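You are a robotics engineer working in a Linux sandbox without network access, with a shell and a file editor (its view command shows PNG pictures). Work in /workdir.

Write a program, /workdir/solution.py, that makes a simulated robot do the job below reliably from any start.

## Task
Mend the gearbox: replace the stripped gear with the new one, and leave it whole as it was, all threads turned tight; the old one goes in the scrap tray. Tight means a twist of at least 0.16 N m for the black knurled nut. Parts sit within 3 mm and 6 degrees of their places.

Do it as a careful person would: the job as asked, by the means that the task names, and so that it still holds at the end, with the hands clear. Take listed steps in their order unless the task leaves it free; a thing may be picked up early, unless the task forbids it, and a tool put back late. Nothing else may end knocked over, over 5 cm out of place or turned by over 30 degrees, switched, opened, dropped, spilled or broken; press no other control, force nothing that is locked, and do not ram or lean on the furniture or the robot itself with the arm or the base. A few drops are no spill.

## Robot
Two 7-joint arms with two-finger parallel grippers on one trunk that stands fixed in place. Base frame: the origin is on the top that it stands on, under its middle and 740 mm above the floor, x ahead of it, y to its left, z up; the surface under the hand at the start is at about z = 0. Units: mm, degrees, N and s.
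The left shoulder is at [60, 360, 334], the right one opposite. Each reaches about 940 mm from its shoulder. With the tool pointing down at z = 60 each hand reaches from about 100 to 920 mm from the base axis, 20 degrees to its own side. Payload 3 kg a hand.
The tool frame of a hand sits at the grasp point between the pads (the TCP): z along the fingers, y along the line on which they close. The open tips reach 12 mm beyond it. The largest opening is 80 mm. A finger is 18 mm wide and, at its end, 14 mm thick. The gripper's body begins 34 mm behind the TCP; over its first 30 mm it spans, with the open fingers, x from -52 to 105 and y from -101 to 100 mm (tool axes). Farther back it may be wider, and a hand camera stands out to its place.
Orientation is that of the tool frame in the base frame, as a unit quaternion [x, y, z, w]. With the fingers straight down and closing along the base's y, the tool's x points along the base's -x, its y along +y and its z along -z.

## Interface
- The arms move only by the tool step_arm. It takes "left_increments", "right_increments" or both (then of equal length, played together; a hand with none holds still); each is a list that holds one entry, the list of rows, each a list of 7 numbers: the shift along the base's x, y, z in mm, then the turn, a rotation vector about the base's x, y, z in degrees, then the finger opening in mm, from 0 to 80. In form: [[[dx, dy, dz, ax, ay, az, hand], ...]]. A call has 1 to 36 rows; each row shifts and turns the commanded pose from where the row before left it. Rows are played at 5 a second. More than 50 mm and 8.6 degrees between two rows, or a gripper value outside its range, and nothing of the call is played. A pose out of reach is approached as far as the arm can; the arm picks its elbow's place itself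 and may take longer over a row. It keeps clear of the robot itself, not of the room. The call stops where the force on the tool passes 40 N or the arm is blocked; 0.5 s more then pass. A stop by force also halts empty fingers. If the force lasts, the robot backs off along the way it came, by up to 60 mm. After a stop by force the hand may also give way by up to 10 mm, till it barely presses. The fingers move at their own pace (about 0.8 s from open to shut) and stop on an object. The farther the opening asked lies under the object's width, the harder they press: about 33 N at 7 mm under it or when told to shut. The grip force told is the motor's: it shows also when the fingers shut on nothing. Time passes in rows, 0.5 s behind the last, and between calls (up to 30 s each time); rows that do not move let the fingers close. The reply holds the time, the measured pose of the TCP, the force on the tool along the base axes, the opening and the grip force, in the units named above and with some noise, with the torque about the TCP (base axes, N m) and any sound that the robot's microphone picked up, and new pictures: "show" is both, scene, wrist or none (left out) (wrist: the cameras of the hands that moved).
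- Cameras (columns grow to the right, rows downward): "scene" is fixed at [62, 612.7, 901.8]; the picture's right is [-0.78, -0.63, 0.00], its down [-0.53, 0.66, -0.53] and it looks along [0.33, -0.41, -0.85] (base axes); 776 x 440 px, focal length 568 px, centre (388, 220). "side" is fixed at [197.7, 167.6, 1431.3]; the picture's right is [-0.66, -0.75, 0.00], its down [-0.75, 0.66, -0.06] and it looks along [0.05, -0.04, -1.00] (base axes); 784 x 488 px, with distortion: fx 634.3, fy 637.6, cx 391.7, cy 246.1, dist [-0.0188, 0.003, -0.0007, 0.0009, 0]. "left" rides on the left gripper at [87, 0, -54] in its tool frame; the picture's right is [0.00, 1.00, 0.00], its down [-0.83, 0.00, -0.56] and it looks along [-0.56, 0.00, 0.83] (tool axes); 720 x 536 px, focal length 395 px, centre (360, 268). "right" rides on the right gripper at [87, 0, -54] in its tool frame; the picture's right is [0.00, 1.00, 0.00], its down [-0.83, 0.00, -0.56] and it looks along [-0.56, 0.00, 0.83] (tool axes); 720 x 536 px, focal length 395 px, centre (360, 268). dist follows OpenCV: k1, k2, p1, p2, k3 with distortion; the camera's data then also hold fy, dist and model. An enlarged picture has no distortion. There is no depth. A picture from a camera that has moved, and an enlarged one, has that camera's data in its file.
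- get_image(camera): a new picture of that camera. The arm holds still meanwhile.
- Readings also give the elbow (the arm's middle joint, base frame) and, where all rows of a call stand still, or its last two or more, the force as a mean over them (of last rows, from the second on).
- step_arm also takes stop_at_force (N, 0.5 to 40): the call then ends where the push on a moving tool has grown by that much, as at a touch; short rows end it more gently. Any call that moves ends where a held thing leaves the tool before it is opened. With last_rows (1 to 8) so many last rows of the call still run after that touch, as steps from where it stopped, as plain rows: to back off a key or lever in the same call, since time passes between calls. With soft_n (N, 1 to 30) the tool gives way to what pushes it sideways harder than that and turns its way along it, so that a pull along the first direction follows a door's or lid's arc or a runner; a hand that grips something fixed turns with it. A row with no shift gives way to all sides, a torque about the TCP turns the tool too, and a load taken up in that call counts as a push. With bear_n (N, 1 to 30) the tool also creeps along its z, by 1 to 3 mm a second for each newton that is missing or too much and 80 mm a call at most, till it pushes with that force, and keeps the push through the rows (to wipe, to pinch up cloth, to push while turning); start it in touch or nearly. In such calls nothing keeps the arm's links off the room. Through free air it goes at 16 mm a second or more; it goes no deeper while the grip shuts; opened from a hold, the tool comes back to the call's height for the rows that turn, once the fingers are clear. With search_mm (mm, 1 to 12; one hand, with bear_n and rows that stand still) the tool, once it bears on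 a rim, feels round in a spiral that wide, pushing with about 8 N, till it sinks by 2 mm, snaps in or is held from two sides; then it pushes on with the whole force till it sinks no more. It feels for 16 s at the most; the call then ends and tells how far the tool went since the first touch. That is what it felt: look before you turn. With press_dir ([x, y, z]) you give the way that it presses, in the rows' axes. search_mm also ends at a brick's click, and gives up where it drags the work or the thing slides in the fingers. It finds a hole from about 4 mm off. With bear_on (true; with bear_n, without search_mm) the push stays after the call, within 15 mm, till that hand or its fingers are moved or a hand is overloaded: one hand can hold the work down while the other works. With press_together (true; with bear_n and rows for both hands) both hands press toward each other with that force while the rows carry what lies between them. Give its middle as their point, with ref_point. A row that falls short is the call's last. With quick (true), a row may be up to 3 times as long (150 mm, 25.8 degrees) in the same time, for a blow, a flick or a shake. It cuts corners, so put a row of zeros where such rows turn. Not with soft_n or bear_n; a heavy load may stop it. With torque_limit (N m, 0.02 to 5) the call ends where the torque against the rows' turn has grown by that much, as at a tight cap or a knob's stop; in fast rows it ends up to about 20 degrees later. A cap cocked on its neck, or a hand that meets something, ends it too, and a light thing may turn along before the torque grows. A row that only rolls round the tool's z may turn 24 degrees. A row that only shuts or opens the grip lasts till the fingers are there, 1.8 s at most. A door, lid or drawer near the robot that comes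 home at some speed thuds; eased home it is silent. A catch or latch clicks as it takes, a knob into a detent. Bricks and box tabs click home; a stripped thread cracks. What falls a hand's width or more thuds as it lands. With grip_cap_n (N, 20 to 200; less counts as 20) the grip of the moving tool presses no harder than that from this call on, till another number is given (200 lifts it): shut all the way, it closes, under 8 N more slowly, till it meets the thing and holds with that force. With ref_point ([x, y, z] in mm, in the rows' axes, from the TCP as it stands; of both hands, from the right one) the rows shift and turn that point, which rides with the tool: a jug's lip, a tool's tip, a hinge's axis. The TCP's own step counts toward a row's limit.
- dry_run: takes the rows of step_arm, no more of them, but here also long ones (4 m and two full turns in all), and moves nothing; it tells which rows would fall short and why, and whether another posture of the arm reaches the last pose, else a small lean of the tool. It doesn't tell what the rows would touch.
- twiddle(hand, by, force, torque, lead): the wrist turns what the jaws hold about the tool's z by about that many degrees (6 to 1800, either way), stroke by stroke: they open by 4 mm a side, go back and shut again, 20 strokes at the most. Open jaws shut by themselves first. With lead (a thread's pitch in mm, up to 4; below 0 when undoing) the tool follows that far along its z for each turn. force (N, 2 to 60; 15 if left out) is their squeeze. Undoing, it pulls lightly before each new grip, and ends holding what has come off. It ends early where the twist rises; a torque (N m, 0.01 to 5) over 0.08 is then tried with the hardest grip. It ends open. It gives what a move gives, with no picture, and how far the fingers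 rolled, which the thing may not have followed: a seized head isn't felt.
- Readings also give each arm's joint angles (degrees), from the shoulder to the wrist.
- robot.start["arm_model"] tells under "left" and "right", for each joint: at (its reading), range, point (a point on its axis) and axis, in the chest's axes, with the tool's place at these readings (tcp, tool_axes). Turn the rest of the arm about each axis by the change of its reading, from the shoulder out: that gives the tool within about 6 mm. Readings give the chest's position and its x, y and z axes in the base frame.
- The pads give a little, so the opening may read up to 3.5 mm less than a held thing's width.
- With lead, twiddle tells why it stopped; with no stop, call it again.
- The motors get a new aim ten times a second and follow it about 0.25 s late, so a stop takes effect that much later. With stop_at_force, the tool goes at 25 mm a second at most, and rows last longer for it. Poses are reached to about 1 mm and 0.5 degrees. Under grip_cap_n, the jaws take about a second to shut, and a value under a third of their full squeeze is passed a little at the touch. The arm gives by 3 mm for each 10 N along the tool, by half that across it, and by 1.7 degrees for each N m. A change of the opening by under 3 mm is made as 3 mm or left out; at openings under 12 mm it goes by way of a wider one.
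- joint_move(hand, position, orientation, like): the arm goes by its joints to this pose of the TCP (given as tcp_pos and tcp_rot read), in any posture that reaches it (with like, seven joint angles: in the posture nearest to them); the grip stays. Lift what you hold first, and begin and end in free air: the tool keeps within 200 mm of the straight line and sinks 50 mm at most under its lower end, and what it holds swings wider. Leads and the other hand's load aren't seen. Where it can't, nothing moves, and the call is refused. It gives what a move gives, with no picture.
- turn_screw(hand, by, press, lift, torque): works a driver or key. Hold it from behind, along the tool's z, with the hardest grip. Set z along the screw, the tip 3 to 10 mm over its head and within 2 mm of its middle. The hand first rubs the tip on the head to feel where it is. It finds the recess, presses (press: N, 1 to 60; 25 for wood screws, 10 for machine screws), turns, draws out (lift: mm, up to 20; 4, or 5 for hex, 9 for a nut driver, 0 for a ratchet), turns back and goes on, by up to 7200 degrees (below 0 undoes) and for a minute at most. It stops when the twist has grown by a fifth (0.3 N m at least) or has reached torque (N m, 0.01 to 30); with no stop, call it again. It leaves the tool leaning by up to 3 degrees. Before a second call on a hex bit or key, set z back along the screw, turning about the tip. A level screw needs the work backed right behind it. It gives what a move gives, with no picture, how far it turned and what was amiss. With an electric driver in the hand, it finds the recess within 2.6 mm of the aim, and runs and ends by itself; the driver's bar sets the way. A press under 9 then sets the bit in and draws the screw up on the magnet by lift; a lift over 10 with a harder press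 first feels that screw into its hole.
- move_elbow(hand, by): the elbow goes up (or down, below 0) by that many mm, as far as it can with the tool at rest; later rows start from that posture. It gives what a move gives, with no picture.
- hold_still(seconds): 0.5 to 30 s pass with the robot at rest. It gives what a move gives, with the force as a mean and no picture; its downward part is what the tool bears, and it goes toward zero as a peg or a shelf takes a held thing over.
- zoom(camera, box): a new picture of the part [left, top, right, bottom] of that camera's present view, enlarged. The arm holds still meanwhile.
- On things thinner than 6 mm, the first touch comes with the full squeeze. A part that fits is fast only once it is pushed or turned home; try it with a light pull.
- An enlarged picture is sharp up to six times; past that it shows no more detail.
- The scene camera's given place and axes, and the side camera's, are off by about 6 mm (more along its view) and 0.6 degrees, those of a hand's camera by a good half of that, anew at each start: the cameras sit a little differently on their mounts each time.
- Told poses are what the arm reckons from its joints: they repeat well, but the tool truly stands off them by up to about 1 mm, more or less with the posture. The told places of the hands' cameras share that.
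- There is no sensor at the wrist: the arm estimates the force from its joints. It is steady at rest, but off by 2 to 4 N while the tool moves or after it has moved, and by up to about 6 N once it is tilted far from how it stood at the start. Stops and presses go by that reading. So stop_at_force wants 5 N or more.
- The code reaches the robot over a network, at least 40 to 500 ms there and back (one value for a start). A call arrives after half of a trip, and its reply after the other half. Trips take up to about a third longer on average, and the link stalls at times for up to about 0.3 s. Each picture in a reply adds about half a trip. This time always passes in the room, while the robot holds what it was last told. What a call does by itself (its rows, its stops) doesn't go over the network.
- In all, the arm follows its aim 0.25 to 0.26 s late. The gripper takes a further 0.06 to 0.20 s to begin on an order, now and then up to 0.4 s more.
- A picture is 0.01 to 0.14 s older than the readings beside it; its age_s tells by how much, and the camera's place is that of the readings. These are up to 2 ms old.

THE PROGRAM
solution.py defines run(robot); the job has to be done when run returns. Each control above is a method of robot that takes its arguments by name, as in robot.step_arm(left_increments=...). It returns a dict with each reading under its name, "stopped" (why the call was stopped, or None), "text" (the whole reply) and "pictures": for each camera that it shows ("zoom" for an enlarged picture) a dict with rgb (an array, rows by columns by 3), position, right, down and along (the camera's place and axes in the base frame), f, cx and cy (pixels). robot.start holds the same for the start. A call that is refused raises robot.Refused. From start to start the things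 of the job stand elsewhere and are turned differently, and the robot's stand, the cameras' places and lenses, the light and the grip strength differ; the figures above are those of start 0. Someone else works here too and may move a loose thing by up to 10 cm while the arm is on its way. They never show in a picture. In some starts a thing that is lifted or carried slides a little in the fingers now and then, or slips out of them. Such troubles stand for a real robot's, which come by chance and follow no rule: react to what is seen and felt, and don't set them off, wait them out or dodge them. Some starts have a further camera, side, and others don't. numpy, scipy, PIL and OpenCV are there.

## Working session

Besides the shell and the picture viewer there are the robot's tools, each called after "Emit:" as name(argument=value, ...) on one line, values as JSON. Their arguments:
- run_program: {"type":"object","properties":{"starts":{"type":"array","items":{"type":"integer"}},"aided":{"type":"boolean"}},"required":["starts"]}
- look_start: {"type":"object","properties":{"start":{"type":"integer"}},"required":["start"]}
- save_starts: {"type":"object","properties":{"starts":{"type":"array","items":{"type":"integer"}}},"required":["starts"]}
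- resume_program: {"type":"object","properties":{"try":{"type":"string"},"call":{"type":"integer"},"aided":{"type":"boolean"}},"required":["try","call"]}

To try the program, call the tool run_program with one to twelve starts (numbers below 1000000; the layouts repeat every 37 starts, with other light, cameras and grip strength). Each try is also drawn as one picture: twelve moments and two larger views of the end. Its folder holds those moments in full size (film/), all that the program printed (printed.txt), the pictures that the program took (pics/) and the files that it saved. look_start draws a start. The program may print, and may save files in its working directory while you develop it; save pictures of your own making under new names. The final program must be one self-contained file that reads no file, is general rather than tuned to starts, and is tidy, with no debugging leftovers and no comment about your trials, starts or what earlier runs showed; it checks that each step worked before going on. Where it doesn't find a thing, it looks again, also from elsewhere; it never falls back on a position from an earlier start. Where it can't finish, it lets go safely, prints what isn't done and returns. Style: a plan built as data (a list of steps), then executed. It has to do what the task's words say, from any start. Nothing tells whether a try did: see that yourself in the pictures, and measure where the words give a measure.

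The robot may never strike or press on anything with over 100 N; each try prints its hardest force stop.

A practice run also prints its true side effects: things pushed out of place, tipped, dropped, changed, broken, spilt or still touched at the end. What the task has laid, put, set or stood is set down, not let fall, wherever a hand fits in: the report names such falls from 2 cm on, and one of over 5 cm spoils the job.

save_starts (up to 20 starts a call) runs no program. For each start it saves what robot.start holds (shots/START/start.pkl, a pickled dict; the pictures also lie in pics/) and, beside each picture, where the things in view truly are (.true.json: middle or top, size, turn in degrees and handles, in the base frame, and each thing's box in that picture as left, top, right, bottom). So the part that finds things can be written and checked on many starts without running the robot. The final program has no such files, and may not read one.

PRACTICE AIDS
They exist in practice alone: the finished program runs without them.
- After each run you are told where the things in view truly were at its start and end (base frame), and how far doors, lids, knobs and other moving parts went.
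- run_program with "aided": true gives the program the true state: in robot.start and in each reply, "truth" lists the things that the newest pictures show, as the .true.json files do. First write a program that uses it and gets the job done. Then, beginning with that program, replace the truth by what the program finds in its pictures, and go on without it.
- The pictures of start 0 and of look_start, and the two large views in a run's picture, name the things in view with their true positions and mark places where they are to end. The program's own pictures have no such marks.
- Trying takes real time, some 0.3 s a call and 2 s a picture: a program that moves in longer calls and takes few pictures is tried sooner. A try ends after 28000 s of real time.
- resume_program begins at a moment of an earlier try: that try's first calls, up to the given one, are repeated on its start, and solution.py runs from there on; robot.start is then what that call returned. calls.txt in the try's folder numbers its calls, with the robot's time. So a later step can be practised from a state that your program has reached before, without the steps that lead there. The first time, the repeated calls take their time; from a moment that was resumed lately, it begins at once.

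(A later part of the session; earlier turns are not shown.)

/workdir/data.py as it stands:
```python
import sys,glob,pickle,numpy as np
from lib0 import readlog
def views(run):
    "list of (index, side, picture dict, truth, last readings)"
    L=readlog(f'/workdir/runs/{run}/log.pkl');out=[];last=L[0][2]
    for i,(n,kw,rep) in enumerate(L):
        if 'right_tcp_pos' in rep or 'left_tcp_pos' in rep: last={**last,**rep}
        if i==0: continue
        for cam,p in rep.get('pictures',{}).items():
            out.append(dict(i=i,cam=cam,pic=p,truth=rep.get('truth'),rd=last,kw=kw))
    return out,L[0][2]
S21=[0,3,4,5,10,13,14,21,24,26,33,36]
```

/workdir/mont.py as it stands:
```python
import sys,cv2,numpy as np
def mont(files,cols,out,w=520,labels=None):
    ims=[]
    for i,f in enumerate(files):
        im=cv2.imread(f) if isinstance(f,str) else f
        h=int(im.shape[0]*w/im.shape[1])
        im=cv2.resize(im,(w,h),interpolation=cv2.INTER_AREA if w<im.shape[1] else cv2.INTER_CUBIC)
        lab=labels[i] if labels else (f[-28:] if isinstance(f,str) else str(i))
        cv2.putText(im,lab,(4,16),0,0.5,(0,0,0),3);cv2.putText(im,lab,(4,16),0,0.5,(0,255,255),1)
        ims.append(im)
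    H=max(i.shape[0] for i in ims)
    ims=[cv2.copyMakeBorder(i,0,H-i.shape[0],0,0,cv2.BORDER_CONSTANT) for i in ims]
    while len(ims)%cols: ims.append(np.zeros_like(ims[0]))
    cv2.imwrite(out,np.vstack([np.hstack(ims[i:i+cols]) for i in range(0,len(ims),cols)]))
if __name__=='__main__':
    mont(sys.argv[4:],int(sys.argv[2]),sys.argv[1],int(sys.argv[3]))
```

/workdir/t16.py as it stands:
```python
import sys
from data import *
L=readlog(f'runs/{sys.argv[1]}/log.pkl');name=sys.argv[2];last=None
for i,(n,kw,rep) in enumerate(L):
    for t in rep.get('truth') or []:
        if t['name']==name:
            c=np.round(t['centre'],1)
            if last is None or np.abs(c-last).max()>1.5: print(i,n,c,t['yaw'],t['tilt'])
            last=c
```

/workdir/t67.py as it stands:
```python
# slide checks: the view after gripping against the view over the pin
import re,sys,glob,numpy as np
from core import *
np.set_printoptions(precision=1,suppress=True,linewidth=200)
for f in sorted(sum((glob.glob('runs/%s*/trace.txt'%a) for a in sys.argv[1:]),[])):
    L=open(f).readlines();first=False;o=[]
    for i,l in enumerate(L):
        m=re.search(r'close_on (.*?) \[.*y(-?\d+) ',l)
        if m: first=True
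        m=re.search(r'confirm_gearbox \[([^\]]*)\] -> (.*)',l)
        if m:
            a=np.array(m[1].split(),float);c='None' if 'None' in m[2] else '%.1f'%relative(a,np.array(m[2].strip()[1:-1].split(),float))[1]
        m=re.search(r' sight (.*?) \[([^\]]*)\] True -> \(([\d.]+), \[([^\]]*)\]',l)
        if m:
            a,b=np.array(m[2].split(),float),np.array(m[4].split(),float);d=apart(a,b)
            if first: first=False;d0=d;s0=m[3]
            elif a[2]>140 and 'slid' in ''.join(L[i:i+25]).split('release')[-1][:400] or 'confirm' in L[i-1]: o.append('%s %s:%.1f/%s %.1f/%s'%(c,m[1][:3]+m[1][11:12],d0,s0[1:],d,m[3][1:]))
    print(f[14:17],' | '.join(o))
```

```bash
cd /workdir; awk '$1>=345 && $1<=400' runs/041_start153/trace.txt | cut -c1-190; python3 t16.py 041_start153 "black knurled nut" | awk '$1>=345 && $1<=460'
```

```text
 345  748.4       . r join  p [342.5, 143.5, 214.6] F [0.1, 0.4, 0.1] Mz -0.05 op 79.5 [ 58  13   3 120  -1  47 -59]  
 346  749.8       . r step [  0.2  -0.3 -49.6  -0. ] p [342.5, 142.3, 164.9] F [-2.0, 1.1, -0.9] Mz 0.14 op 79.5   
 347  749.8       make_out cover [327.4 169.   12. ]
 347  749.8        glimpse cover [327.4 169.   12. ] 130 -> (0.69, [327.4 169.   12.  300. ])
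 347  749.8        sight cover [327.4 169.   12.  300. ] -> (0.67, [327.8 168.9  12.  300.4])
 347  749.8       make_out  -> [327.8 168.9  12.  300.4]
 347  749.8       choose_grasp cover <right y120 p0 h12.8/0>
 347  749.8       choose_grasp  -> <right y120 p0 h12.8/0>
 347  749.8      find  -> <right y120 p0 h12.8/0>
 347  749.8      close_on cover [327.8 168.9  12.  300.4] <right y120 p0 h12.8/0>
 348  752.3       . r step [-14.4  25.5   0.   -0.1] p [328.8, 168.4, 165.3] F [0.3, 0.6, 0.8] Mz 0.06 op 61.7   
 349  758.4       . r step [  -1.     0.5 -125.3    0. ] 11.0 p [328.8, 168.2, 40.4] F [-0.1, 1.6, 0.4] Mz 0.16 op 61.7   
 350  761.0       . r step [ -1.    0.7 -15.6  -0.1] 8.0 p [327.1, 169.3, 25.5] F [-0.4, 0.7, 0.8] Mz 0.23 op 61.7   
 351  763.1       . r step [0. 0. 0. 0.] p [327.3, 169.2, 25.5] F [0.3, 1.8, 1.2] Mz 0.24 op 45.2   
 352  763.1       sight cover [327.1 169.5  11.9 300.4] True -> (0.72, [327.6 168.7  11.9 300.1])
 353  765.9    . r step [  0.    0.  159.6   0. ] p [327.2, 168.7, 184.7] F [-0.6, 1.2, -1.2] Mz -0.02 op 45.2   
 354  768.2    . r step [  -2.9 -197.9   30.3   10.5] p [325.0, -29.1, 215.0] F [-0.6, 1.5, 0.3] Mz 0.16 op 45.2   
 355  768.2    confirm_gearbox [324.5 -29.5   0.  310.9] -> [324.3 -29.6   0.  311.2]
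 355  768.2    sight cover [324.7 -28.4 201.3 310.8] True -> (0.45, [325.5 -29.4 201.3 310.5])
 356  770.0   . r step [-0.4 -1.2  0.   0.4] p [324.5, -30.1, 215.2] F [-1.0, 1.3, -1.0] Mz 0.1 op 45.2   
 357  773.4   . r step [ -0.4   0.7 -59.2   0. ] 11.0 p [324.4, -29.5, 156.0] F [0.1, 0.9, 0.1] Mz 0.2 op 45.2   
 358  774.6   . r step [-0.3  0.1 -3.  -0.1] p [324.4, -29.6, 153.6] F [-0.1, 1.0, 0.7] Mz 0.19 op 45.2   
 359  779.3   . r step [  0.    0.  -28.1   0. ] 9.0 p [324.5, -29.1, 129.2] F [-0.6, 1.7, 1.8] Mz 0.09 op 45.2  ose now lies on the row's line, as far along as the tool got 
 360  780.5   . r step [0.  0.  0.6 0. ] p [324.2, -29.0, 129.9] F [-0.4, 1.8, 1.0] Mz 0.06 op 45.2   
 360  780.5   release 
 361  781.8    . r step [0. 0. 0. 0.] p [324.2, -29.0, 130.0] F [-0.4, 1.8, 1.7] Mz 0.07 op 53.5   
 362  783.2   . r step [ 0.  0. 55.  0.] p [323.7, -29.2, 185.2] F [-0.4, 0.6, 0.5] Mz -0.11 op 53.5   
 362  783.2   check_height cover
 363  784.6    . r step [  0.6  -0.4 -33.2   0. ] p [324.3, -29.0, 151.8] F [-0.5, 0.6, 0.7] Mz 0.15 op 53.5   
 364  786.4    . r step [0. 0. 0. 0.] p [324.4, -29.7, 151.5] F [-0.6, 0.6, 0.7] Mz 0.17 op 0.0   
 365  788.5    . r step [-0.1  0.1 -8.5  0. ] 8.0 p [324.8, -29.4, 143.3] F [0.1, 1.7, 1.2] Mz 0.11 op 0.0   
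 366  792.5    . r step [ -0.5  -0.2 -13.3   0. ] 8.0 p [325.0, -28.9, 136.1] F [-0.2, 0.4, 1.4] Mz 0.19 op 0.0  ose now lies on the row's line, as far along as the tool got 
 367  793.9    . r step [ 0.   0.  48.9  0. ] p [324.4, -29.6, 185.4] F [-0.2, 1.3, 0.1] Mz -0.01 op 0.0   
 367  793.9  fit nut at the motor's end
 367  793.9   bring_over_pin nut at the motor's end
 367  793.9    look_at_gearbox 
 368  795.1     . r step [ 0.   0.  29.6  0. ] p [324.9, -29.2, 214.5] F [-1.3, 0.5, -0.2] Mz -0.02 op 0.0   
 369  796.2     . r join  p [354.0, -63.5, 215.3] F [-0.5, 0.1, 1.4] Mz -0.02 op 0.0 [ 49 -12  -4 151  -1  41 -85]  
 370  797.6     . r step [ -0.    0.  -30.3  -0.1] p [354.2, -63.7, 184.3] F [0.3, 0.6, 0.7] Mz 0.14 op 0.0   
 371  797.6     sight_gearbox [324.3 -29.6   0.  311.2] 8 3 -> [324.4 -29.5   0.  310.9]
 371  797.6    look_at_gearbox  -> ..
 371  797.6    take_upright nut at the motor's end
 371  797.6     take nut at the motor's end
 371  797.6      find nut at the motor's end
 371  797.6       choose_grasp nut at the motor's end
 371  797.6       choose_grasp  -> <right y259 p0 h16/0>
 372  799.6       . r step [ 0.   0.  30.8  0. ] p [354.0, -63.7, 215.1] F [0.1, 1.4, 0.5] Mz 0.0 op 79.9   
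 373  803.0       . r join  p [253.2, 123.0, 215.1] F [0.0, 0.8, 1.1] Mz 0.06 op 79.9 [  62    5    7  132   -1   44 -190]  
 374  804.4       . r step [  0.4   0.1 -50.1   0.1] p [253.6, 122.7, 165.2] F [-0.5, 1.6, 0.9] Mz 0.09 op 79.9   
 375  804.4       make_out nut at the motor's end [253.6 123.1  12. ]
 375  804.4        glimpse nut at the motor's end [253.6 123.1  12. ] 14 None -> (0.62, [255.6 119.1  12.    0. ])
 375  804.4        sight nut at the motor's end [255.6 119.1  12.    0. ] -> (0.38, [252.2 119.6  12.   15.4])
 375  804.4       make_out  -> [252.2 119.6  12.   15.4]
 375  804.4       choose_grasp nut at the motor's end <right y259 p0 h16/0>
 375  804.4       choose_grasp  -> <right y274 p0 h16/0>
 375  804.4      find  -> <right y274 p0 h16/0>
 375  804.4      close_on nut at the motor's end [252.2 119.6  12.   15.4] <right y274 p0 h16/0>
 376  806.4       . r step [-0.8 -3.4  0.  15.6] p [252.9, 119.1, 165.5] F [-0.5, 1.5, 0.3] Mz 0.03 op 39.9   
 377  812.1       . r step [  -0.7    0.5 -117.5    0. ] 11.0 p [252.7, 119.9, 47.3] F [-0.5, 1.7, 1.7] Mz 0.07 op 39.9   
 378  815.1       . r step [ -0.5  -0.3 -19.3  -0.2] 8.0 p [252.4, 120.0, 28.0] F [-0.6, 0.3, 2.0] Mz 0.15 op 39.9   
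 379  816.5       . r step [0. 0. 0. 0.] p [252.5, 120.0, 28.0] F [-0.2, 0.5, 1.6] Mz 0.11 op 15.8   
 379  816.5       TROUBLE in close_on : the fingers missed the nut at the motor's end
 379  816.5  recover 
 380  817.7   . r step [0. 0. 0. 0.] p [252.5, 120.0, 28.0] F [-0.1, 0.6, 1.5] Mz 0.12 op 19.8   
 381  819.9   . r step [  0.   0. 157.   0.] p [251.8, 119.4, 185.2] F [-0.8, 0.7, 0.3] Mz -0.07 op 19.8   
 381  819.9   locate nut at the motor's end
 381  819.9    scan nut at the motor's end ()
 382  821.1     . r step [ 0.   0.  29.8  0. ] p [252.2, 119.4, 215.4] F [-0.7, 0.8, 0.8] Mz 0.04 op 19.8   
 383  828.1     . r join  p [329.6, 50.1, 520.0] F [-2.2, 1.0, 0.9] Mz 0.03 op 19.8 [ 65  -6 -12  97  10  98  53]  
 384  828.1     glimpse nut at the motor's end [329.6  49.1  12. ] (200.00, 410.00) -> (0.58, [251.6 119.1  12.    0. ])
 385  830.4     . r join  p [349.5, -120.7, 470.3] F [-1.7, 1.0, 0.7] Mz 0.01 op 19.8 [ 44 -24  -6 121   3  97  19]  
 386  830.4     glimpse nut at the motor's end [329.6  49.1  12. ] (200.00, 410.00) -> (0.59, [255.6 121.1  12.    0. ])
 387  833.1     . r join  p [359.8, 160.4, 470.0] F [-1.1, 1.0, -0.1] Mz 0.11 op 19.8 [ 52  17   6  74   7 101  39]  
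 388  833.1     glimpse nut at the motor's end [329.6  49.1  12. ] (200.00, 410.00) -> (0.64, [257.6 119.1  12.    0. ])
 388  833.1    scan  -> [257.6 119.1  12.    0. ]
 388  833.1  fit nut at the motor's end
 388  833.1   bring_over_pin nut at the motor's end
 388  833.1    look_at_gearbox 
 389  837.5     . r join  p [353.7, -63.7, 215.1] F [-0.4, 1.3, 1.1] Mz 0.17 op 19.8 [ 50 -12  -5 151  -1  40 -85]  
 390  838.9     . r step [  0.2   0.2 -30.1  -0. ] p [353.8, -63.4, 184.8] F [0.1, 1.1, 0.3] Mz 0.17 op 19.8   
 391  838.9     sight_gearbox [324.4 -29.5   0.  310.9] 8 3 -> [324.6 -29.6   0.  310.9]
 391  838.9    look_at_gearbox  -> ..
 391  838.9    take_upright nut at the motor's end
 391  838.9     take nut at the motor's end
 391  838.9      find nut at the motor's end
 391  838.9       choose_grasp nut at the motor's end
 391  838.9       choose_grasp  -> <right y139 p0 h19.5/0>
 392  840.8       . r step [ 0.   0.  30.3  0. ] p [353.6, -63.3, 215.2] F [-0.9, 1.2, 0.5] Mz -0.01 op 79.9   
 393  842.3       . r join  p [256.6, 119.9, 214.5] F [0.6, 2.0, 0.8] Mz 0.13 op 79.9 [ 59   4   8 132  -2  44 -70]  
 394  843.7       . r step [  1.   -0.8 -49.5  -0. ] p [258.4, 117.8, 165.1] F [-0.1, -0.3, 0.2] Mz 0.29 op 79.9   
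 395  843.7       make_out nut at the motor's end [257.6 119.1  12. ]
 395  843.7        glimpse nut at the motor's end [257.6 119.1  12. ] 14 None -> (0.67, [255.6 119.1  12.    0. ])
 395  843.7        sight nut at the motor's end [255.6 119.1  12.    0. ] -> (0.37, [253.4 119.1  12.   24.6])
 395  843.7       make_out  -> [253.4 119.1  12.   24.6]
 395  843.7       choose_grasp nut at the motor's end <right y139 p0 h19.5/0>
 395  843.7       choose_grasp  -> <right y140 p0 h19.5/0>
 395  843.7      find  -> <right y140 p0 h19.5/0>
 395  843.7      close_on nut at the motor's end [253.4 119.1  12.   24.6] <right y140 p0 h19.5/0>
 396  846.0       . r step [-4.3  0.9  0.   0.7] p [254.2, 119.2, 165.4] F [-0.3, 0.2, 1.6] Mz 0.05 op 36.0   
 397  851.8       . r step [  -0.8   -0.1 -117.4    0. ] 11.0 p [254.4, 119.5, 47.7] F [0.0, 1.1, 2.0] Mz 0.13 op 36.0   
 398  854.5       . r step [ -1.   -0.4 -16.2  -0.1] 8.0 p [253.7, 119.1, 31.2] F [-0.3, 0.5, 0.3] Mz 0.14 op 36.0   
 399  856.1       . r step [0. 0. 0. 0.] p [253.7, 119.2, 31.4] F [0.0, 0.3, 0.4] Mz 0.12 op 15.8   
 399  856.1       TROUBLE in close_on : the fingers missed the nut at the motor's end
 399  856.1  recover 
 400  857.3   . r step [0. 0. 0. 0.] p [253.7, 119.1, 31.3] F [-0.2, 0.1, -0.1] Mz 0.13 op 19.8   
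345 joint_move [250. 121.  26.] 100.0 90
345 joint_move [423. 163.  20.] -179.0 0
346 step_arm [250. 121.  26.] 100.0 90
346 step_arm [423. 163.  20.] -179.0 0
347 get_image [250. 121.  26.] 100.0 90
347 get_image [423. 163.  20.] -179.0 0
348 step_arm [250. 121.  26.] 100.0 90
348 step_arm [423. 163.  20.] -179.0 0
349 step_arm [250. 121.  26.] 100.0 90
349 step_arm [423. 163.  20.] -179.0 0
350 step_arm [250. 121.  26.] 100.0 90
350 step_arm [423. 163.  20.] -179.0 0
351 step_arm [250. 121.  26.] 100.0 90
351 step_arm [423. 163.  20.] -179.0 0
352 get_image [250. 121.  26.] 100.0 90
352 get_image [423. 163.  20.] -179.0 0
353 step_arm [250. 120.  26.] 100.0 90
353 step_arm [423. 163.  20.] -179.0 0
354 step_arm [250. 120.  26.] 100.0 90
354 step_arm [423. 163.  20.] -179.0 0
355 get_image [250. 120.  26.] 100.0 90
355 get_image [423. 163.  20.] -179.0 0
356 step_arm [250. 120.  26.] 100.0 90
356 step_arm [423. 163.  20.] -179.0 0
357 step_arm [250. 120.  26.] 100.0 90
357 step_arm [423. 163.  20.] -179.0 0
358 step_arm [250. 120.  26.] 100.0 90
358 step_arm [423. 163.  20.] -179.0 0
359 step_arm [250. 120.  26.] 100.0 90
359 step_arm [423. 163.  20.] -179.0 0
360 step_arm [250. 120.  26.] 100.0 90
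360 step_arm [423. 163.  20.] -179.0 0
361 step_arm [250. 120.  26.] 100.0 90
361 step_arm [423. 163.  20.] -179.0 0
362 step_arm [250. 120.  26.] 100.0 90
362 step_arm [423. 163.  20.] -179.0 0
363 step_arm [250. 120.  26.] 100.0 90
363 step_arm [423. 163.  20.] -179.0 0
364 step_arm [250. 120.  26.] 100.0 90
364 step_arm [423. 163.  20.] -179.0 0
365 step_arm [250. 120.  26.] 100.0 90
365 step_arm [423. 163.  20.] -179.0 0
366 step_arm [250. 120.  26.] 100.0 90
366 step_arm [423. 163.  20.] -179.0 0
367 step_arm [250. 120.  26.] 100.0 90
367 step_arm [423. 163.  20.] -179.0 0
368 step_arm [250. 120.  26.] 100.0 90
368 step_arm [423. 163.  20.] -179.0 0
369 joint_move [250. 120.  26.] 100.0 90
369 joint_move [423. 163.  20.] -179.0 0
370 step_arm [250. 120.  26.] 100.0 90
370 step_arm [423. 163.  20.] -179.0 0
371 get_image [250. 120.  26.] 100.0 90
371 get_image [423. 163.  20.] -179.0 0
372 step_arm [250. 120.  26.] 100.0 90
372 step_arm [423. 163.  20.] -179.0 0
373 joint_move [250. 120.  26.] 100.0 90
373 joint_move [423. 163.  20.] -179.0 0
374 step_arm [250. 120.  26.] 100.0 90
374 step_arm [423. 163.  20.] -179.0 0
375 get_image [250. 120.  26.] 100.0 90
375 get_image [423. 163.  20.] -179.0 0
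376 step_arm [250. 120.  26.] 100.0 90
376 step_arm [423. 163.  20.] -179.0 0
377 step_arm [250. 120.  26.] 100.0 90
377 step_arm [423. 163.  20.] -179.0 0
378 step_arm [250. 120.  26.] 100.0 90
378 step_arm [423. 163.  20.] -179.0 0
379 step_arm [252. 120.  26.] 94.0 90
379 step_arm [423. 163.  20.] -179.0 0
380 step_arm [252. 118.  26.] 94.0 90
380 step_arm [423. 163.  20.] -179.0 0
381 step_arm [252. 118.  26.] 94.0 90
381 step_arm [423. 163.  20.] -179.0 0
382 step_arm [252. 118.  26.] 94.0 90
382 step_arm [423. 163.  20.] -179.0 0
383 joint_move [252. 118.  26.] 94.0 90
383 joint_move [423. 163.  20.] -179.0 0
384 get_image [252. 118.  26.] 94.0 90
384 get_image [423. 163.  20.] -179.0 0
385 joint_move [252. 118.  26.] 94.0 90
385 joint_move [423. 163.  20.] -179.0 0
386 get_image [252. 118.  26.] 94.0 90
386 get_image [423. 163.  20.] -179.0 0
387 joint_move [252. 118.  26.] 94.0 90
387 joint_move [423. 163.  20.] -179.0 0
388 get_image [252. 118.  26.] 94.0 90
388 get_image [423. 163.  20.] -179.0 0
389 joint_move [252. 118.  26.] 94.0 90
389 joint_move [423. 163.  20.] -179.0 0
390 step_arm [252. 118.  26.] 94.0 90
390 step_arm [423. 163.  20.] -179.0 0
391 get_image [252. 118.  26.] 94.0 90
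391 get_image [423. 163.  20.] -179.0 0
392 step_arm [252. 118.  26.] 94.0 90
392 step_arm [423. 163.  20.] -179.0 0
393 joint_move [252. 118.  26.] 94.0 90
393 joint_move [423. 163.  20.] -179.0 0
394 step_arm [252. 118.  26.] 94.0 90
394 step_arm [423. 163.  20.] -179.0 0
395 get_image [252. 118.  26.] 94.0 90
395 get_image [423. 163.  20.] -179.0 0
396 step_arm [252. 118.  26.] 94.0 90
396 step_arm [423. 163.  20.] -179.0 0
397 step_arm [252. 118.  26.] 94.0 90
397 step_arm [423. 163.  20.] -179.0 0
398 step_arm [252. 118.  26.] 94.0 90
398 step_arm [423. 163.  20.] -179.0 0
399 step_arm [256. 117.  25.] 143.0 90
399 step_arm [423. 163.  20.] -179.0 0
400 step_arm [256. 117.  26.] 141.0 90
400 step_arm [423. 163.  20.] -179.0 0
401 step_arm [255. 117.  25.] 141.0 90
401 step_arm [423. 163.  20.] -179.0 0
402 step_arm [255. 117.  25.] 141.0 90
402 step_arm [423. 163.  20.] -179.0 0
403 joint_move [255. 117.  25.] 141.0 90
403 joint_move [423. 163.  20.] -179.0 0
404 get_image [255. 117.  25.] 141.0 90
404 get_image [423. 163.  20.] -179.0 0
405 joint_move [255. 117.  25.] 141.0 90
405 joint_move [423. 163.  20.] -179.0 0
406 step_arm [255. 117.  25.] 141.0 90
406 step_arm [423. 163.  20.] -179.0 0
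407 get_image [255. 117.  25.] 141.0 90
407 get_image [423. 163.  20.] -179.0 0
408 step_arm [255. 117.  25.] 141.0 90
408 step_arm [423. 163.  20.] -179.0 0
409 joint_move [255. 117.  25.] 141.0 90
409 joint_move [423. 163.  20.] -179.0 0
410 step_arm [255. 117.  25.] 141.0 90
410 step_arm [423. 163.  20.] -179.0 0
411 get_image [255. 117.  25.] 141.0 90
411 get_image [423. 163.  20.] -179.0 0
412 step_arm [255. 117.  25.] 141.0 90
412 step_arm [423. 163.  20.] -179.0 0
413 joint_move [255. 117.  25.] 141.0 90
413 joint_move [423. 163.  20.] -179.0 0
414 step_arm [255. 117.  25.] 141.0 90
414 step_arm [423. 163.  20.] -179.0 0
415 step_arm [255. 117.  25.] 141.0 90
415 step_arm [423. 163.  20.] -179.0 0
416 get_image [255. 117.  25.] 141.0 90
416 get_image [423. 163.  20.] -179.0 0
417 step_arm [255. 117.  25.] 141.0 90
417 step_arm [423. 163.  20.] -179.0 0
418 step_arm [255. 117.  25.] 141.0 90
418 step_arm [423. 163.  20.] -179.0 0
419 step_arm [255. 117.  25.] 141.0 90
419 step_arm [423. 163.  20.] -179.0 0
420 step_arm [255. 117.  25.] 141.0 90
420 step_arm [423. 163.  20.] -179.0 0
421 step_arm [255. 118. 177.] 141.0 90
421 step_arm [423. 163.  20.] -179.0 0
422 step_arm [333. 243. 177.] 51.0 90
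422 step_arm [423. 163.  20.] -179.0 0
423 step_arm [332. 243.  35.] 52.0 90
423 step_arm [423. 163.  20.] -179.0 0
424 step_arm [333. 243.  25.] 52.0 90
424 step_arm [423. 163.  20.] -179.0 0
425 step_arm [333. 243.  26.] 52.0 90
425 step_arm [423. 163.  20.] -179.0 0
426 step_arm [333. 243.  25.] 52.0 90
426 step_arm [423. 163.  20.] -179.0 0
427 step_arm [333. 243.  25.] 52.0 90
427 step_arm [423. 163.  20.] -179.0 0
428 step_arm [333. 243.  25.] 52.0 90
428 step_arm [423. 163.  20.] -179.0 0
429 step_arm [333. 243.  25.] 52.0 90
429 step_arm [423. 163.  20.] -179.0 0
430 joint_move [333. 243.  25.] 52.0 90
430 joint_move [423. 163.  20.] -179.0 0
431 step_arm [333. 243.  25.] 52.0 90
431 step_arm [423. 163.  20.] -179.0 0
432 get_image [333. 243.  25.] 52.0 90
432 get_image [423. 163.  20.] -179.0 0
433 step_arm [333. 243.  25.] 52.0 90
433 step_arm [423. 163.  20.] -179.0 0
434 step_arm [333. 243.  25.] 52.0 90
434 step_arm [423. 163.  20.] -179.0 0
435 step_arm [333. 243.  25.] 52.0 90
435 step_arm [423. 163.  20.] -179.0 0
436 step_arm [332. 243.  25.] 52.0 91
436 step_arm [423. 163.  20.] -179.0 0
437 get_image [332. 243.  25.] 52.0 91
437 get_image [423. 163.  20.] -179.0 0
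438 step_arm [332. 242. 168.] 52.0 91
438 step_arm [423. 163.  20.] -179.0 0
439 step_arm [270.  31. 169.] 67.0 90
439 step_arm [423. 163.  20.] -179.0 0
440 get_image [270.  31. 168.] 67.0 90
440 get_image [423. 163.  20.] -179.0 0
441 step_arm [270.  29. 169.] 68.0 90
441 step_arm [423. 163.  20.] -179.0 0
442 step_arm [269.  30. 160.] 68.0 90
442 step_arm [423. 163.  20.] -179.0 0
443 step_arm [269.  30. 157.] 67.0 90
443 step_arm [423. 163.  20.] -179.0 0
444 step_arm [269.  30. 146.] 67.0 90
444 step_arm [423. 163.  20.] -179.0 0
445 step_arm [269.  30. 146.] 67.0 90
445 step_arm [423. 163.  20.] -179.0 0
446 step_arm [294.  15. 132.] -65.0 180
446 step_arm [423. 163.  20.] -179.0 0
447 step_arm [294.  15. 132.] -65.0 180
447 step_arm [423. 163.  20.] -179.0 0
448 step_arm [294.  15. 132.] -65.0 180
448 step_arm [423. 163.  20.] -179.0 0
449 joint_move [294.  15. 132.] -65.0 180
449 joint_move [423. 163.  20.] -179.0 0
450 step_arm [294.  15. 132.] -65.0 180
450 step_arm [423. 163.  20.] -179.0 0
451 get_image [294.  15. 132.] -65.0 180
451 get_image [423. 163.  20.] -179.0 0
452 step_arm [294.  15. 132.] -65.0 180
452 step_arm [423. 163.  20.] -179.0 0
453 step_arm [294.  15. 132.] -65.0 180
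453 step_arm [423. 163.  20.] -179.0 0
454 step_arm [294.  15. 132.] -65.0 180
454 step_arm [423. 163.  20.] -179.0 0
455 step_arm [294.  15. 132.] -65.0 180
455 step_arm [423. 163.  20.] -179.0 0
456 step_arm [294.  15. 132.] -65.0 180
456 step_arm [423. 163.  20.] -179.0 0
457 step_arm [294.  15. 132.] -65.0 180
457 step_arm [423. 163.  20.] -179.0 0
458 joint_move [294.  15. 132.] -65.0 180
458 joint_move [423. 163.  20.] -179.0 0
459 step_arm [294.  15. 132.] -65.0 180
459 step_arm [423. 163.  20.] -179.0 0
460 get_image [294.  15. 132.] -65.0 180
460 get_image [423. 163.  20.] -179.0 0
```

```bash
cd /workdir; python3 t67.py 041 | cut -c1-220; cat > t70.py <<'E'
from data import views
from mont import mont
import cv2,numpy as np,sys
ims=[];lab=[]
for run,idx in (('041_start174',(256,259)),('041_start160',(237,240)),('041_start136',(237,240,241)),('041_start153',(375,395))):
    V,_=views(run)
    for i in idx:
        v=min(V,key=lambda v:abs(v['i']-i))
        if run[-3:]+str(v['i']) in lab: continue
        im=cv2.cvtColor(np.asarray(v['pic']['rgb']),cv2.COLOR_RGB2BGR)
        ims.append(im[180:500,200:520] if '153' not in run else im[60:220,280:440]);lab.append(run[-3:]+str(v['i']))
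mont(ims,4,'v/m.png',420,lab)
E
python3 t70.py; awk '$1>=232 && $1<=268' runs/041_start136/trace.txt | cut -c1-150
```

```text
134 -0.2 new:1.5/.22 0.8/.19 | -0.2 gre:1.1/.32 1.1/.17 | 0.0 yel:1.3/.47 1.0/.32 | 0.3 cov:0.8/.70 1.5/.47 | 0.0 nutm:0.8/.65 1.1/.74 | 0.2 nuto:0.9/.77 1.3/.66
136 -0.2 new:1.3/.33 0.9/.17 | 0.0 new:0.9/.30 0.6/.20 | 0.1 gre:1.0/.32 0.8/.17 | 0.1 yel:0.5/.43 0.5/.29 | 0.2 cov:0.6/.71 0.5/.49 | 0.0 nutm:0.5/.67 0.8/.74 | 0.3 nuto:1.7/.69 0.8/.75
149 -0.1 new:0.5/.35 0.7/.20 | 0.1 gre:1.0/.25 0.6/.15 | 0.0 yel:1.3/.46 0.8/.28 | -0.1 cov:1.2/.68 0.5/.48 | 0.4 nutm:0.5/.65 0.3/.78 | -0.1 nuto:0.9/.70 1.3/.77
151 0.1 new:0.7/.33 1.2/.18 | 0.0 gre:0.5/.31 1.1/.17 | 0.2 yel:0.7/.45 0.4/.25 | 0.0 cov:0.4/.72 1.4/.33 | 0.1 nutm:1.5/.72 1.0/.74 | 0.0 nuto:2.0/.67 1.5/.78
152 0.0 new:0.4/.23 3.3/.19 | -0.1 gre:0.4/.30 2.8/.15 | 0.0 yel:0.4/.45 1.0/.24 | 0.1 cov:0.5/.72 0.4/.55 | 0.3 nutm:1.4/.69 0.8/.68 | -0.2 nuto:0.3/.66 1.7/.70
153 -0.1 new:0.1/.35 0.7/.22 | 0.0 gre:0.4/.32 0.7/.15 | 0.3 yel:0.4/.43 1.1/.28 | -0.2 cov:0.9/.72 1.3/.45 | -0.6 nutm:9.2/.39 3.6/.42
155 -0.5 new:1.5/.31 1.4/.20 | -0.3 gre:1.3/.22 0.8/.17 | 0.0 yel:2.2/.47 0.9/.29 | -0.1 cov:1.0/.66 0.7/.43 | 0.0 nutm:1.3/.75 1.0/.79 | 0.4 nuto:1.0/.73 1.9/.77
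157 0.1 new:1.4/.34 1.2/.16 | 0.0 gre:0.9/.32 1.1/.19 | 0.1 yel:2.2/.48 0.6/.25 | 0.4 cov:0.8/.53 6.7/.24 | -0.4 nutm:1.0/.65 1.6/.81 | 0.2 nuto:2.1/.65 0.7/.76
159 0.0 new:1.0/.33 7.6/.13 | 0.4 gre:1.2/.34 1.5/.14 | 0.2 yel:1.3/.47 2.3/.23 | 0.0 cov:2.5/.62 1.2/.36 | 0.2 nutm:1.4/.75 1.6/.84 | 0.2 nuto:1.4/.63 1.7/.74
160 0.0 new:1.1/.30 7.7/.12 | 0.1 new:0.8/.32 0.9/.14 | -0.4 gre:0.9/.34 0.9/.14 | 0.2 yel:1.9/.45 0.9/.23 | 0.2 cov:0.9/.58 0.8/.32 | -0.5 nutm:2.4/.71 3.1/.81 | 0.1 nuto:1.8/.67 1.0/.77
162 -0.1 new:1.2/.26 1.1/.15 | 0.0 gre:0.4/.20 1.1/.15 | 0.1 yel:1.4/.47 0.9/.29 | 0.0 cov:1.4/.68 0.7/.49 | 0.0 nutm:0.8/.67 0.4/.82 | 0.2 nuto:0.7/.75 1.4/.80
174 -0.2 new:0.7/.28 1.7/.13 | -0.2 new:1.5/.26 1.2/.14 | 0.2 gre:0.6/.23 0.8/.11 | 0.1 yel:0.8/.46 0.9/.21 | 0.0 cov:0.5/.56 6.3/.38 | 0.0 nutm:0.7/.68 0.6/.82 | -0.1 nuto:0.5/.71 0.9/.76
 232  543.7       make_out new gear [241.3 206.6  12. ]
 232  543.7        glimpse new gear [241.3 206.6  12. ] 14 None -> (0.87, [233.3 206.6  12.    0. ])
 232  543.7        sight new gear [233.3 206.6  12.    0. ] -> (0.72, [233.3 206.9  12.   12.6])
 232  543.7       make_out  -> [233.3 206.9  12.   12.6]
 232  543.7       choose_grasp new gear <right y108 p0 h20.6/0>
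 232  543.7       choose_grasp  -> <right y121 p0 h20.6/0>
 232  543.7      find  -> <right y121 p0 h20.6/0>
 232  543.7      close_on new gear [233.3 206.9  12.   12.6] <right y121 p0 h20.6/0>
 233  545.8       . r step [-9.2  1.2  0.  12.6] p [233.2, 207.3, 164.9] F [1.0, -0.1, -0.2] Mz -0.07 op 31.9   
 234  551.5       . r step [   0.1   -0.4 -114.9    0. ] 11.0 p [232.8, 207.5, 49.8] F [-0.3, -1.0, 0.5] Mz 0.04 op 31.9   
 235  554.4       . r step [  0.5  -0.6 -17.2  -0. ] 8.0 p [233.5, 206.5, 32.7] F [0.1, -0.8, 0.9] Mz 0.1 op 31.9   
 236  555.8       . r step [0. 0. 0. 0.] p [233.5, 206.6, 32.9] F [-0.3, -0.6, 1.4] Mz 0.09 op 16.1   
 237  555.8       sight new gear [233.9 207.3  12.   12.6] True -> (0.33, [232.9 208.2  12.   13. ])
 237  555.8    carry [347.8  92.3 105.9] 97.49
 238  558.5     . r step [  0.   0. 143.   0.] p [233.7, 206.2, 176.2] F [1.0, -0.7, -0.6] Mz -0.06 op 16.1   
 239  561.6     . r step [ 114.1 -113.9   -0.3  -23.2] p [347.5, 92.8, 175.5] F [-1.1, -1.9, -0.8] Mz -0.17 op 16.1   
 240  561.6    confirm_gearbox [349.6  78.5   0.  277.4] -> [349.4  78.5   0.  277.4]
 240  561.6    sight new gear [347.7  93.9 154.6 -10.7] True -> (0.17, [347.   93.4 154.6  20.1])
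 241  563.5   . r step [-0.2 -0.5  0.   0.1] p [347.3, 92.7, 175.5] F [-1.2, -1.8, -0.8] Mz -0.16 op 16.1   
 242  565.8   . r step [  0.3  -0.5 -25.8   0. ] 11.0 p [348.6, 91.2, 149.8] F [-0.1, -2.1, 0.9] Mz -0.03 op 15.6   
 243  567.0   . r step [-1.   1.  -3.1 -0.1] p [347.0, 92.3, 146.6] F [0.6, -2.2, 1.3] Mz 0.01 op 15.6   
 244  573.3   . r step [  0.    0.  -44.7   0. ] 9.0 p [347.5, 92.1, 112.4] F [0.5, -1.2, 0.9] Mz -0.01 op 15.6  ose now lies on the row's line, as fa
 245  574.6   . r step [0.  0.  2.5 0. ] p [347.5, 92.2, 114.3] F [1.0, -1.2, -1.1] Mz -0.13 op 15.6   
 246  575.8   . r step [0.  0.  0.  3.9] p [347.5, 92.2, 114.2] F [1.8, -1.4, -2.8] Mz -0.24 op 15.6   
 247  577.7   . r step [  0.    0.  -12.3   0. ] 9.0 p [347.5, 92.3, 112.7] F [0.5, -1.8, 0.8] Mz -0.08 op 15.6  ose now lies on the row's line, as fa
 248  579.0   . r step [0.  0.  2.5 0. ] p [347.5, 92.2, 114.4] F [1.3, -1.0, 0.0] Mz -0.15 op 15.6   
 249  580.2   . r step [ 0.   0.   0.  -7.6] p [347.3, 92.2, 114.6] F [0.4, -3.6, 1.1] Mz -0.1 op 15.6   
 250  582.2   . r step [  0.    0.  -12.7   0. ] 9.0 p [347.2, 92.3, 112.3] F [0.3, -1.5, 1.8] Mz -0.07 op 15.6  ose now lies on the row's line, as fa
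 251  583.5   . r step [0.  0.  2.5 0. ] p [347.2, 92.3, 114.2] F [0.6, -0.7, 0.3] Mz -0.11 op 15.6   
 252  584.9   . r step [ 0.   0.   0.  11.7] p [347.6, 92.2, 115.0] F [2.3, -3.3, -1.0] Mz -0.37 op 15.6   
 253  586.9   . r step [  0.    0.  -13.1   0. ] 9.0 p [347.8, 92.4, 112.4] F [0.8, -2.4, 2.2] Mz -0.13 op 15.6  ose now lies on the row's line, as fa
 254  588.1   . r step [0.  0.  2.5 0. ] p [347.5, 92.4, 113.9] F [1.5, -1.4, -0.6] Mz -0.18 op 15.6   
 255  589.4   . r step [ 0.   0.   0.  -5.7] p [347.5, 92.3, 114.4] F [-1.6, -1.0, -0.5] Mz -0.17 op 15.6   
 256  591.4   . r step [  0.    0.  -12.5   0. ] 9.0 p [347.6, 92.3, 112.3] F [-0.4, -0.6, 0.2] Mz -0.07 op 15.6  ose now lies on the row's line, as f
 257  592.6   . r step [0.  0.  2.5 0. ] p [347.7, 92.3, 114.3] F [-0.4, -0.2, -0.5] Mz -0.16 op 15.6   
 258  593.9   . r step [ 0.   0.   0.  -4.2] p [347.1, 92.4, 113.9] F [-1.5, -1.4, -1.5] Mz -0.06 op 15.6   
 259  595.8   . r step [  0.   0. -12.   0.] 9.0 p [347.2, 92.0, 112.5] F [-0.1, -1.0, -0.4] Mz -0.07 op 15.6  ose now lies on the row's line, as far 
 259  595.8   free_spot right
 259  595.8   free_spot  -> ([228.2 143.3  12. ], 2.12)
 259  595.8   set_down [228.2 143.3  12. ] 2.12
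 259  595.8    carry [227.1 143.3  32.9] 2.12
 260  597.8     . r step [ 0.   0.  63.4  0. ] p [347.9, 92.3, 175.0] F [-0.3, 0.1, -1.1] Mz -0.2 op 15.6   
 261  601.7     . r step [-120.8   51.     0.9  -93.4] p [226.6, 143.9, 176.3] F [0.3, -3.5, 0.8] Mz -0.17 op 15.6   
 262  608.2    . r step [   0.5   -0.6 -134.4    0. ] 11.0 p [226.7, 144.0, 41.3] F [0.0, -1.6, 0.8] Mz 0.09 op 15.6   
 263  610.2    . r step [  0.4  -0.7 -17.4   0. ] 7.0 p [226.5, 144.0, 39.3] F [0.8, -1.4, 1.0] Mz 0.09 op 15.6  ose now lies on the row's line, as fa
 264  611.5    . r step [0.  0.  1.2 0. ] p [226.7, 144.1, 40.0] F [0.1, -1.5, 0.3] Mz 0.06 op 15.6   
 264  611.5    release 
 265  613.0     . r step [0. 0. 0. 0.] p [226.7, 144.1, 39.9] F [0.0, -1.6, 0.3] Mz 0.06 op 23.5   
 266  615.0    . r step [  0.    0.  145.1   0. ] p [226.6, 143.8, 185.3] F [-0.5, -0.6, 0.0] Mz -0.13 op 23.5   
 266  615.0   TROUBLE in fit : the new gear doesn't go on
 266  615.0  recover 
 266  615.0  fit new gear
 266  615.0   bring_over_pin new gear
 266  615.0    look_at_gearbox 
 267  616.2     . r step [ 0.   0.  29.7  0. ] p [227.0, 144.0, 215.4] F [-0.5, -1.6, -0.1] Mz -0.23 op 23.5   
 268  620.0     . r join  p [355.3, 34.1, 215.1] F [-0.3, -0.4, -0.2] Mz -0.18 op 23.5 [ 60   0  -7 137   0  43 -44]  
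```

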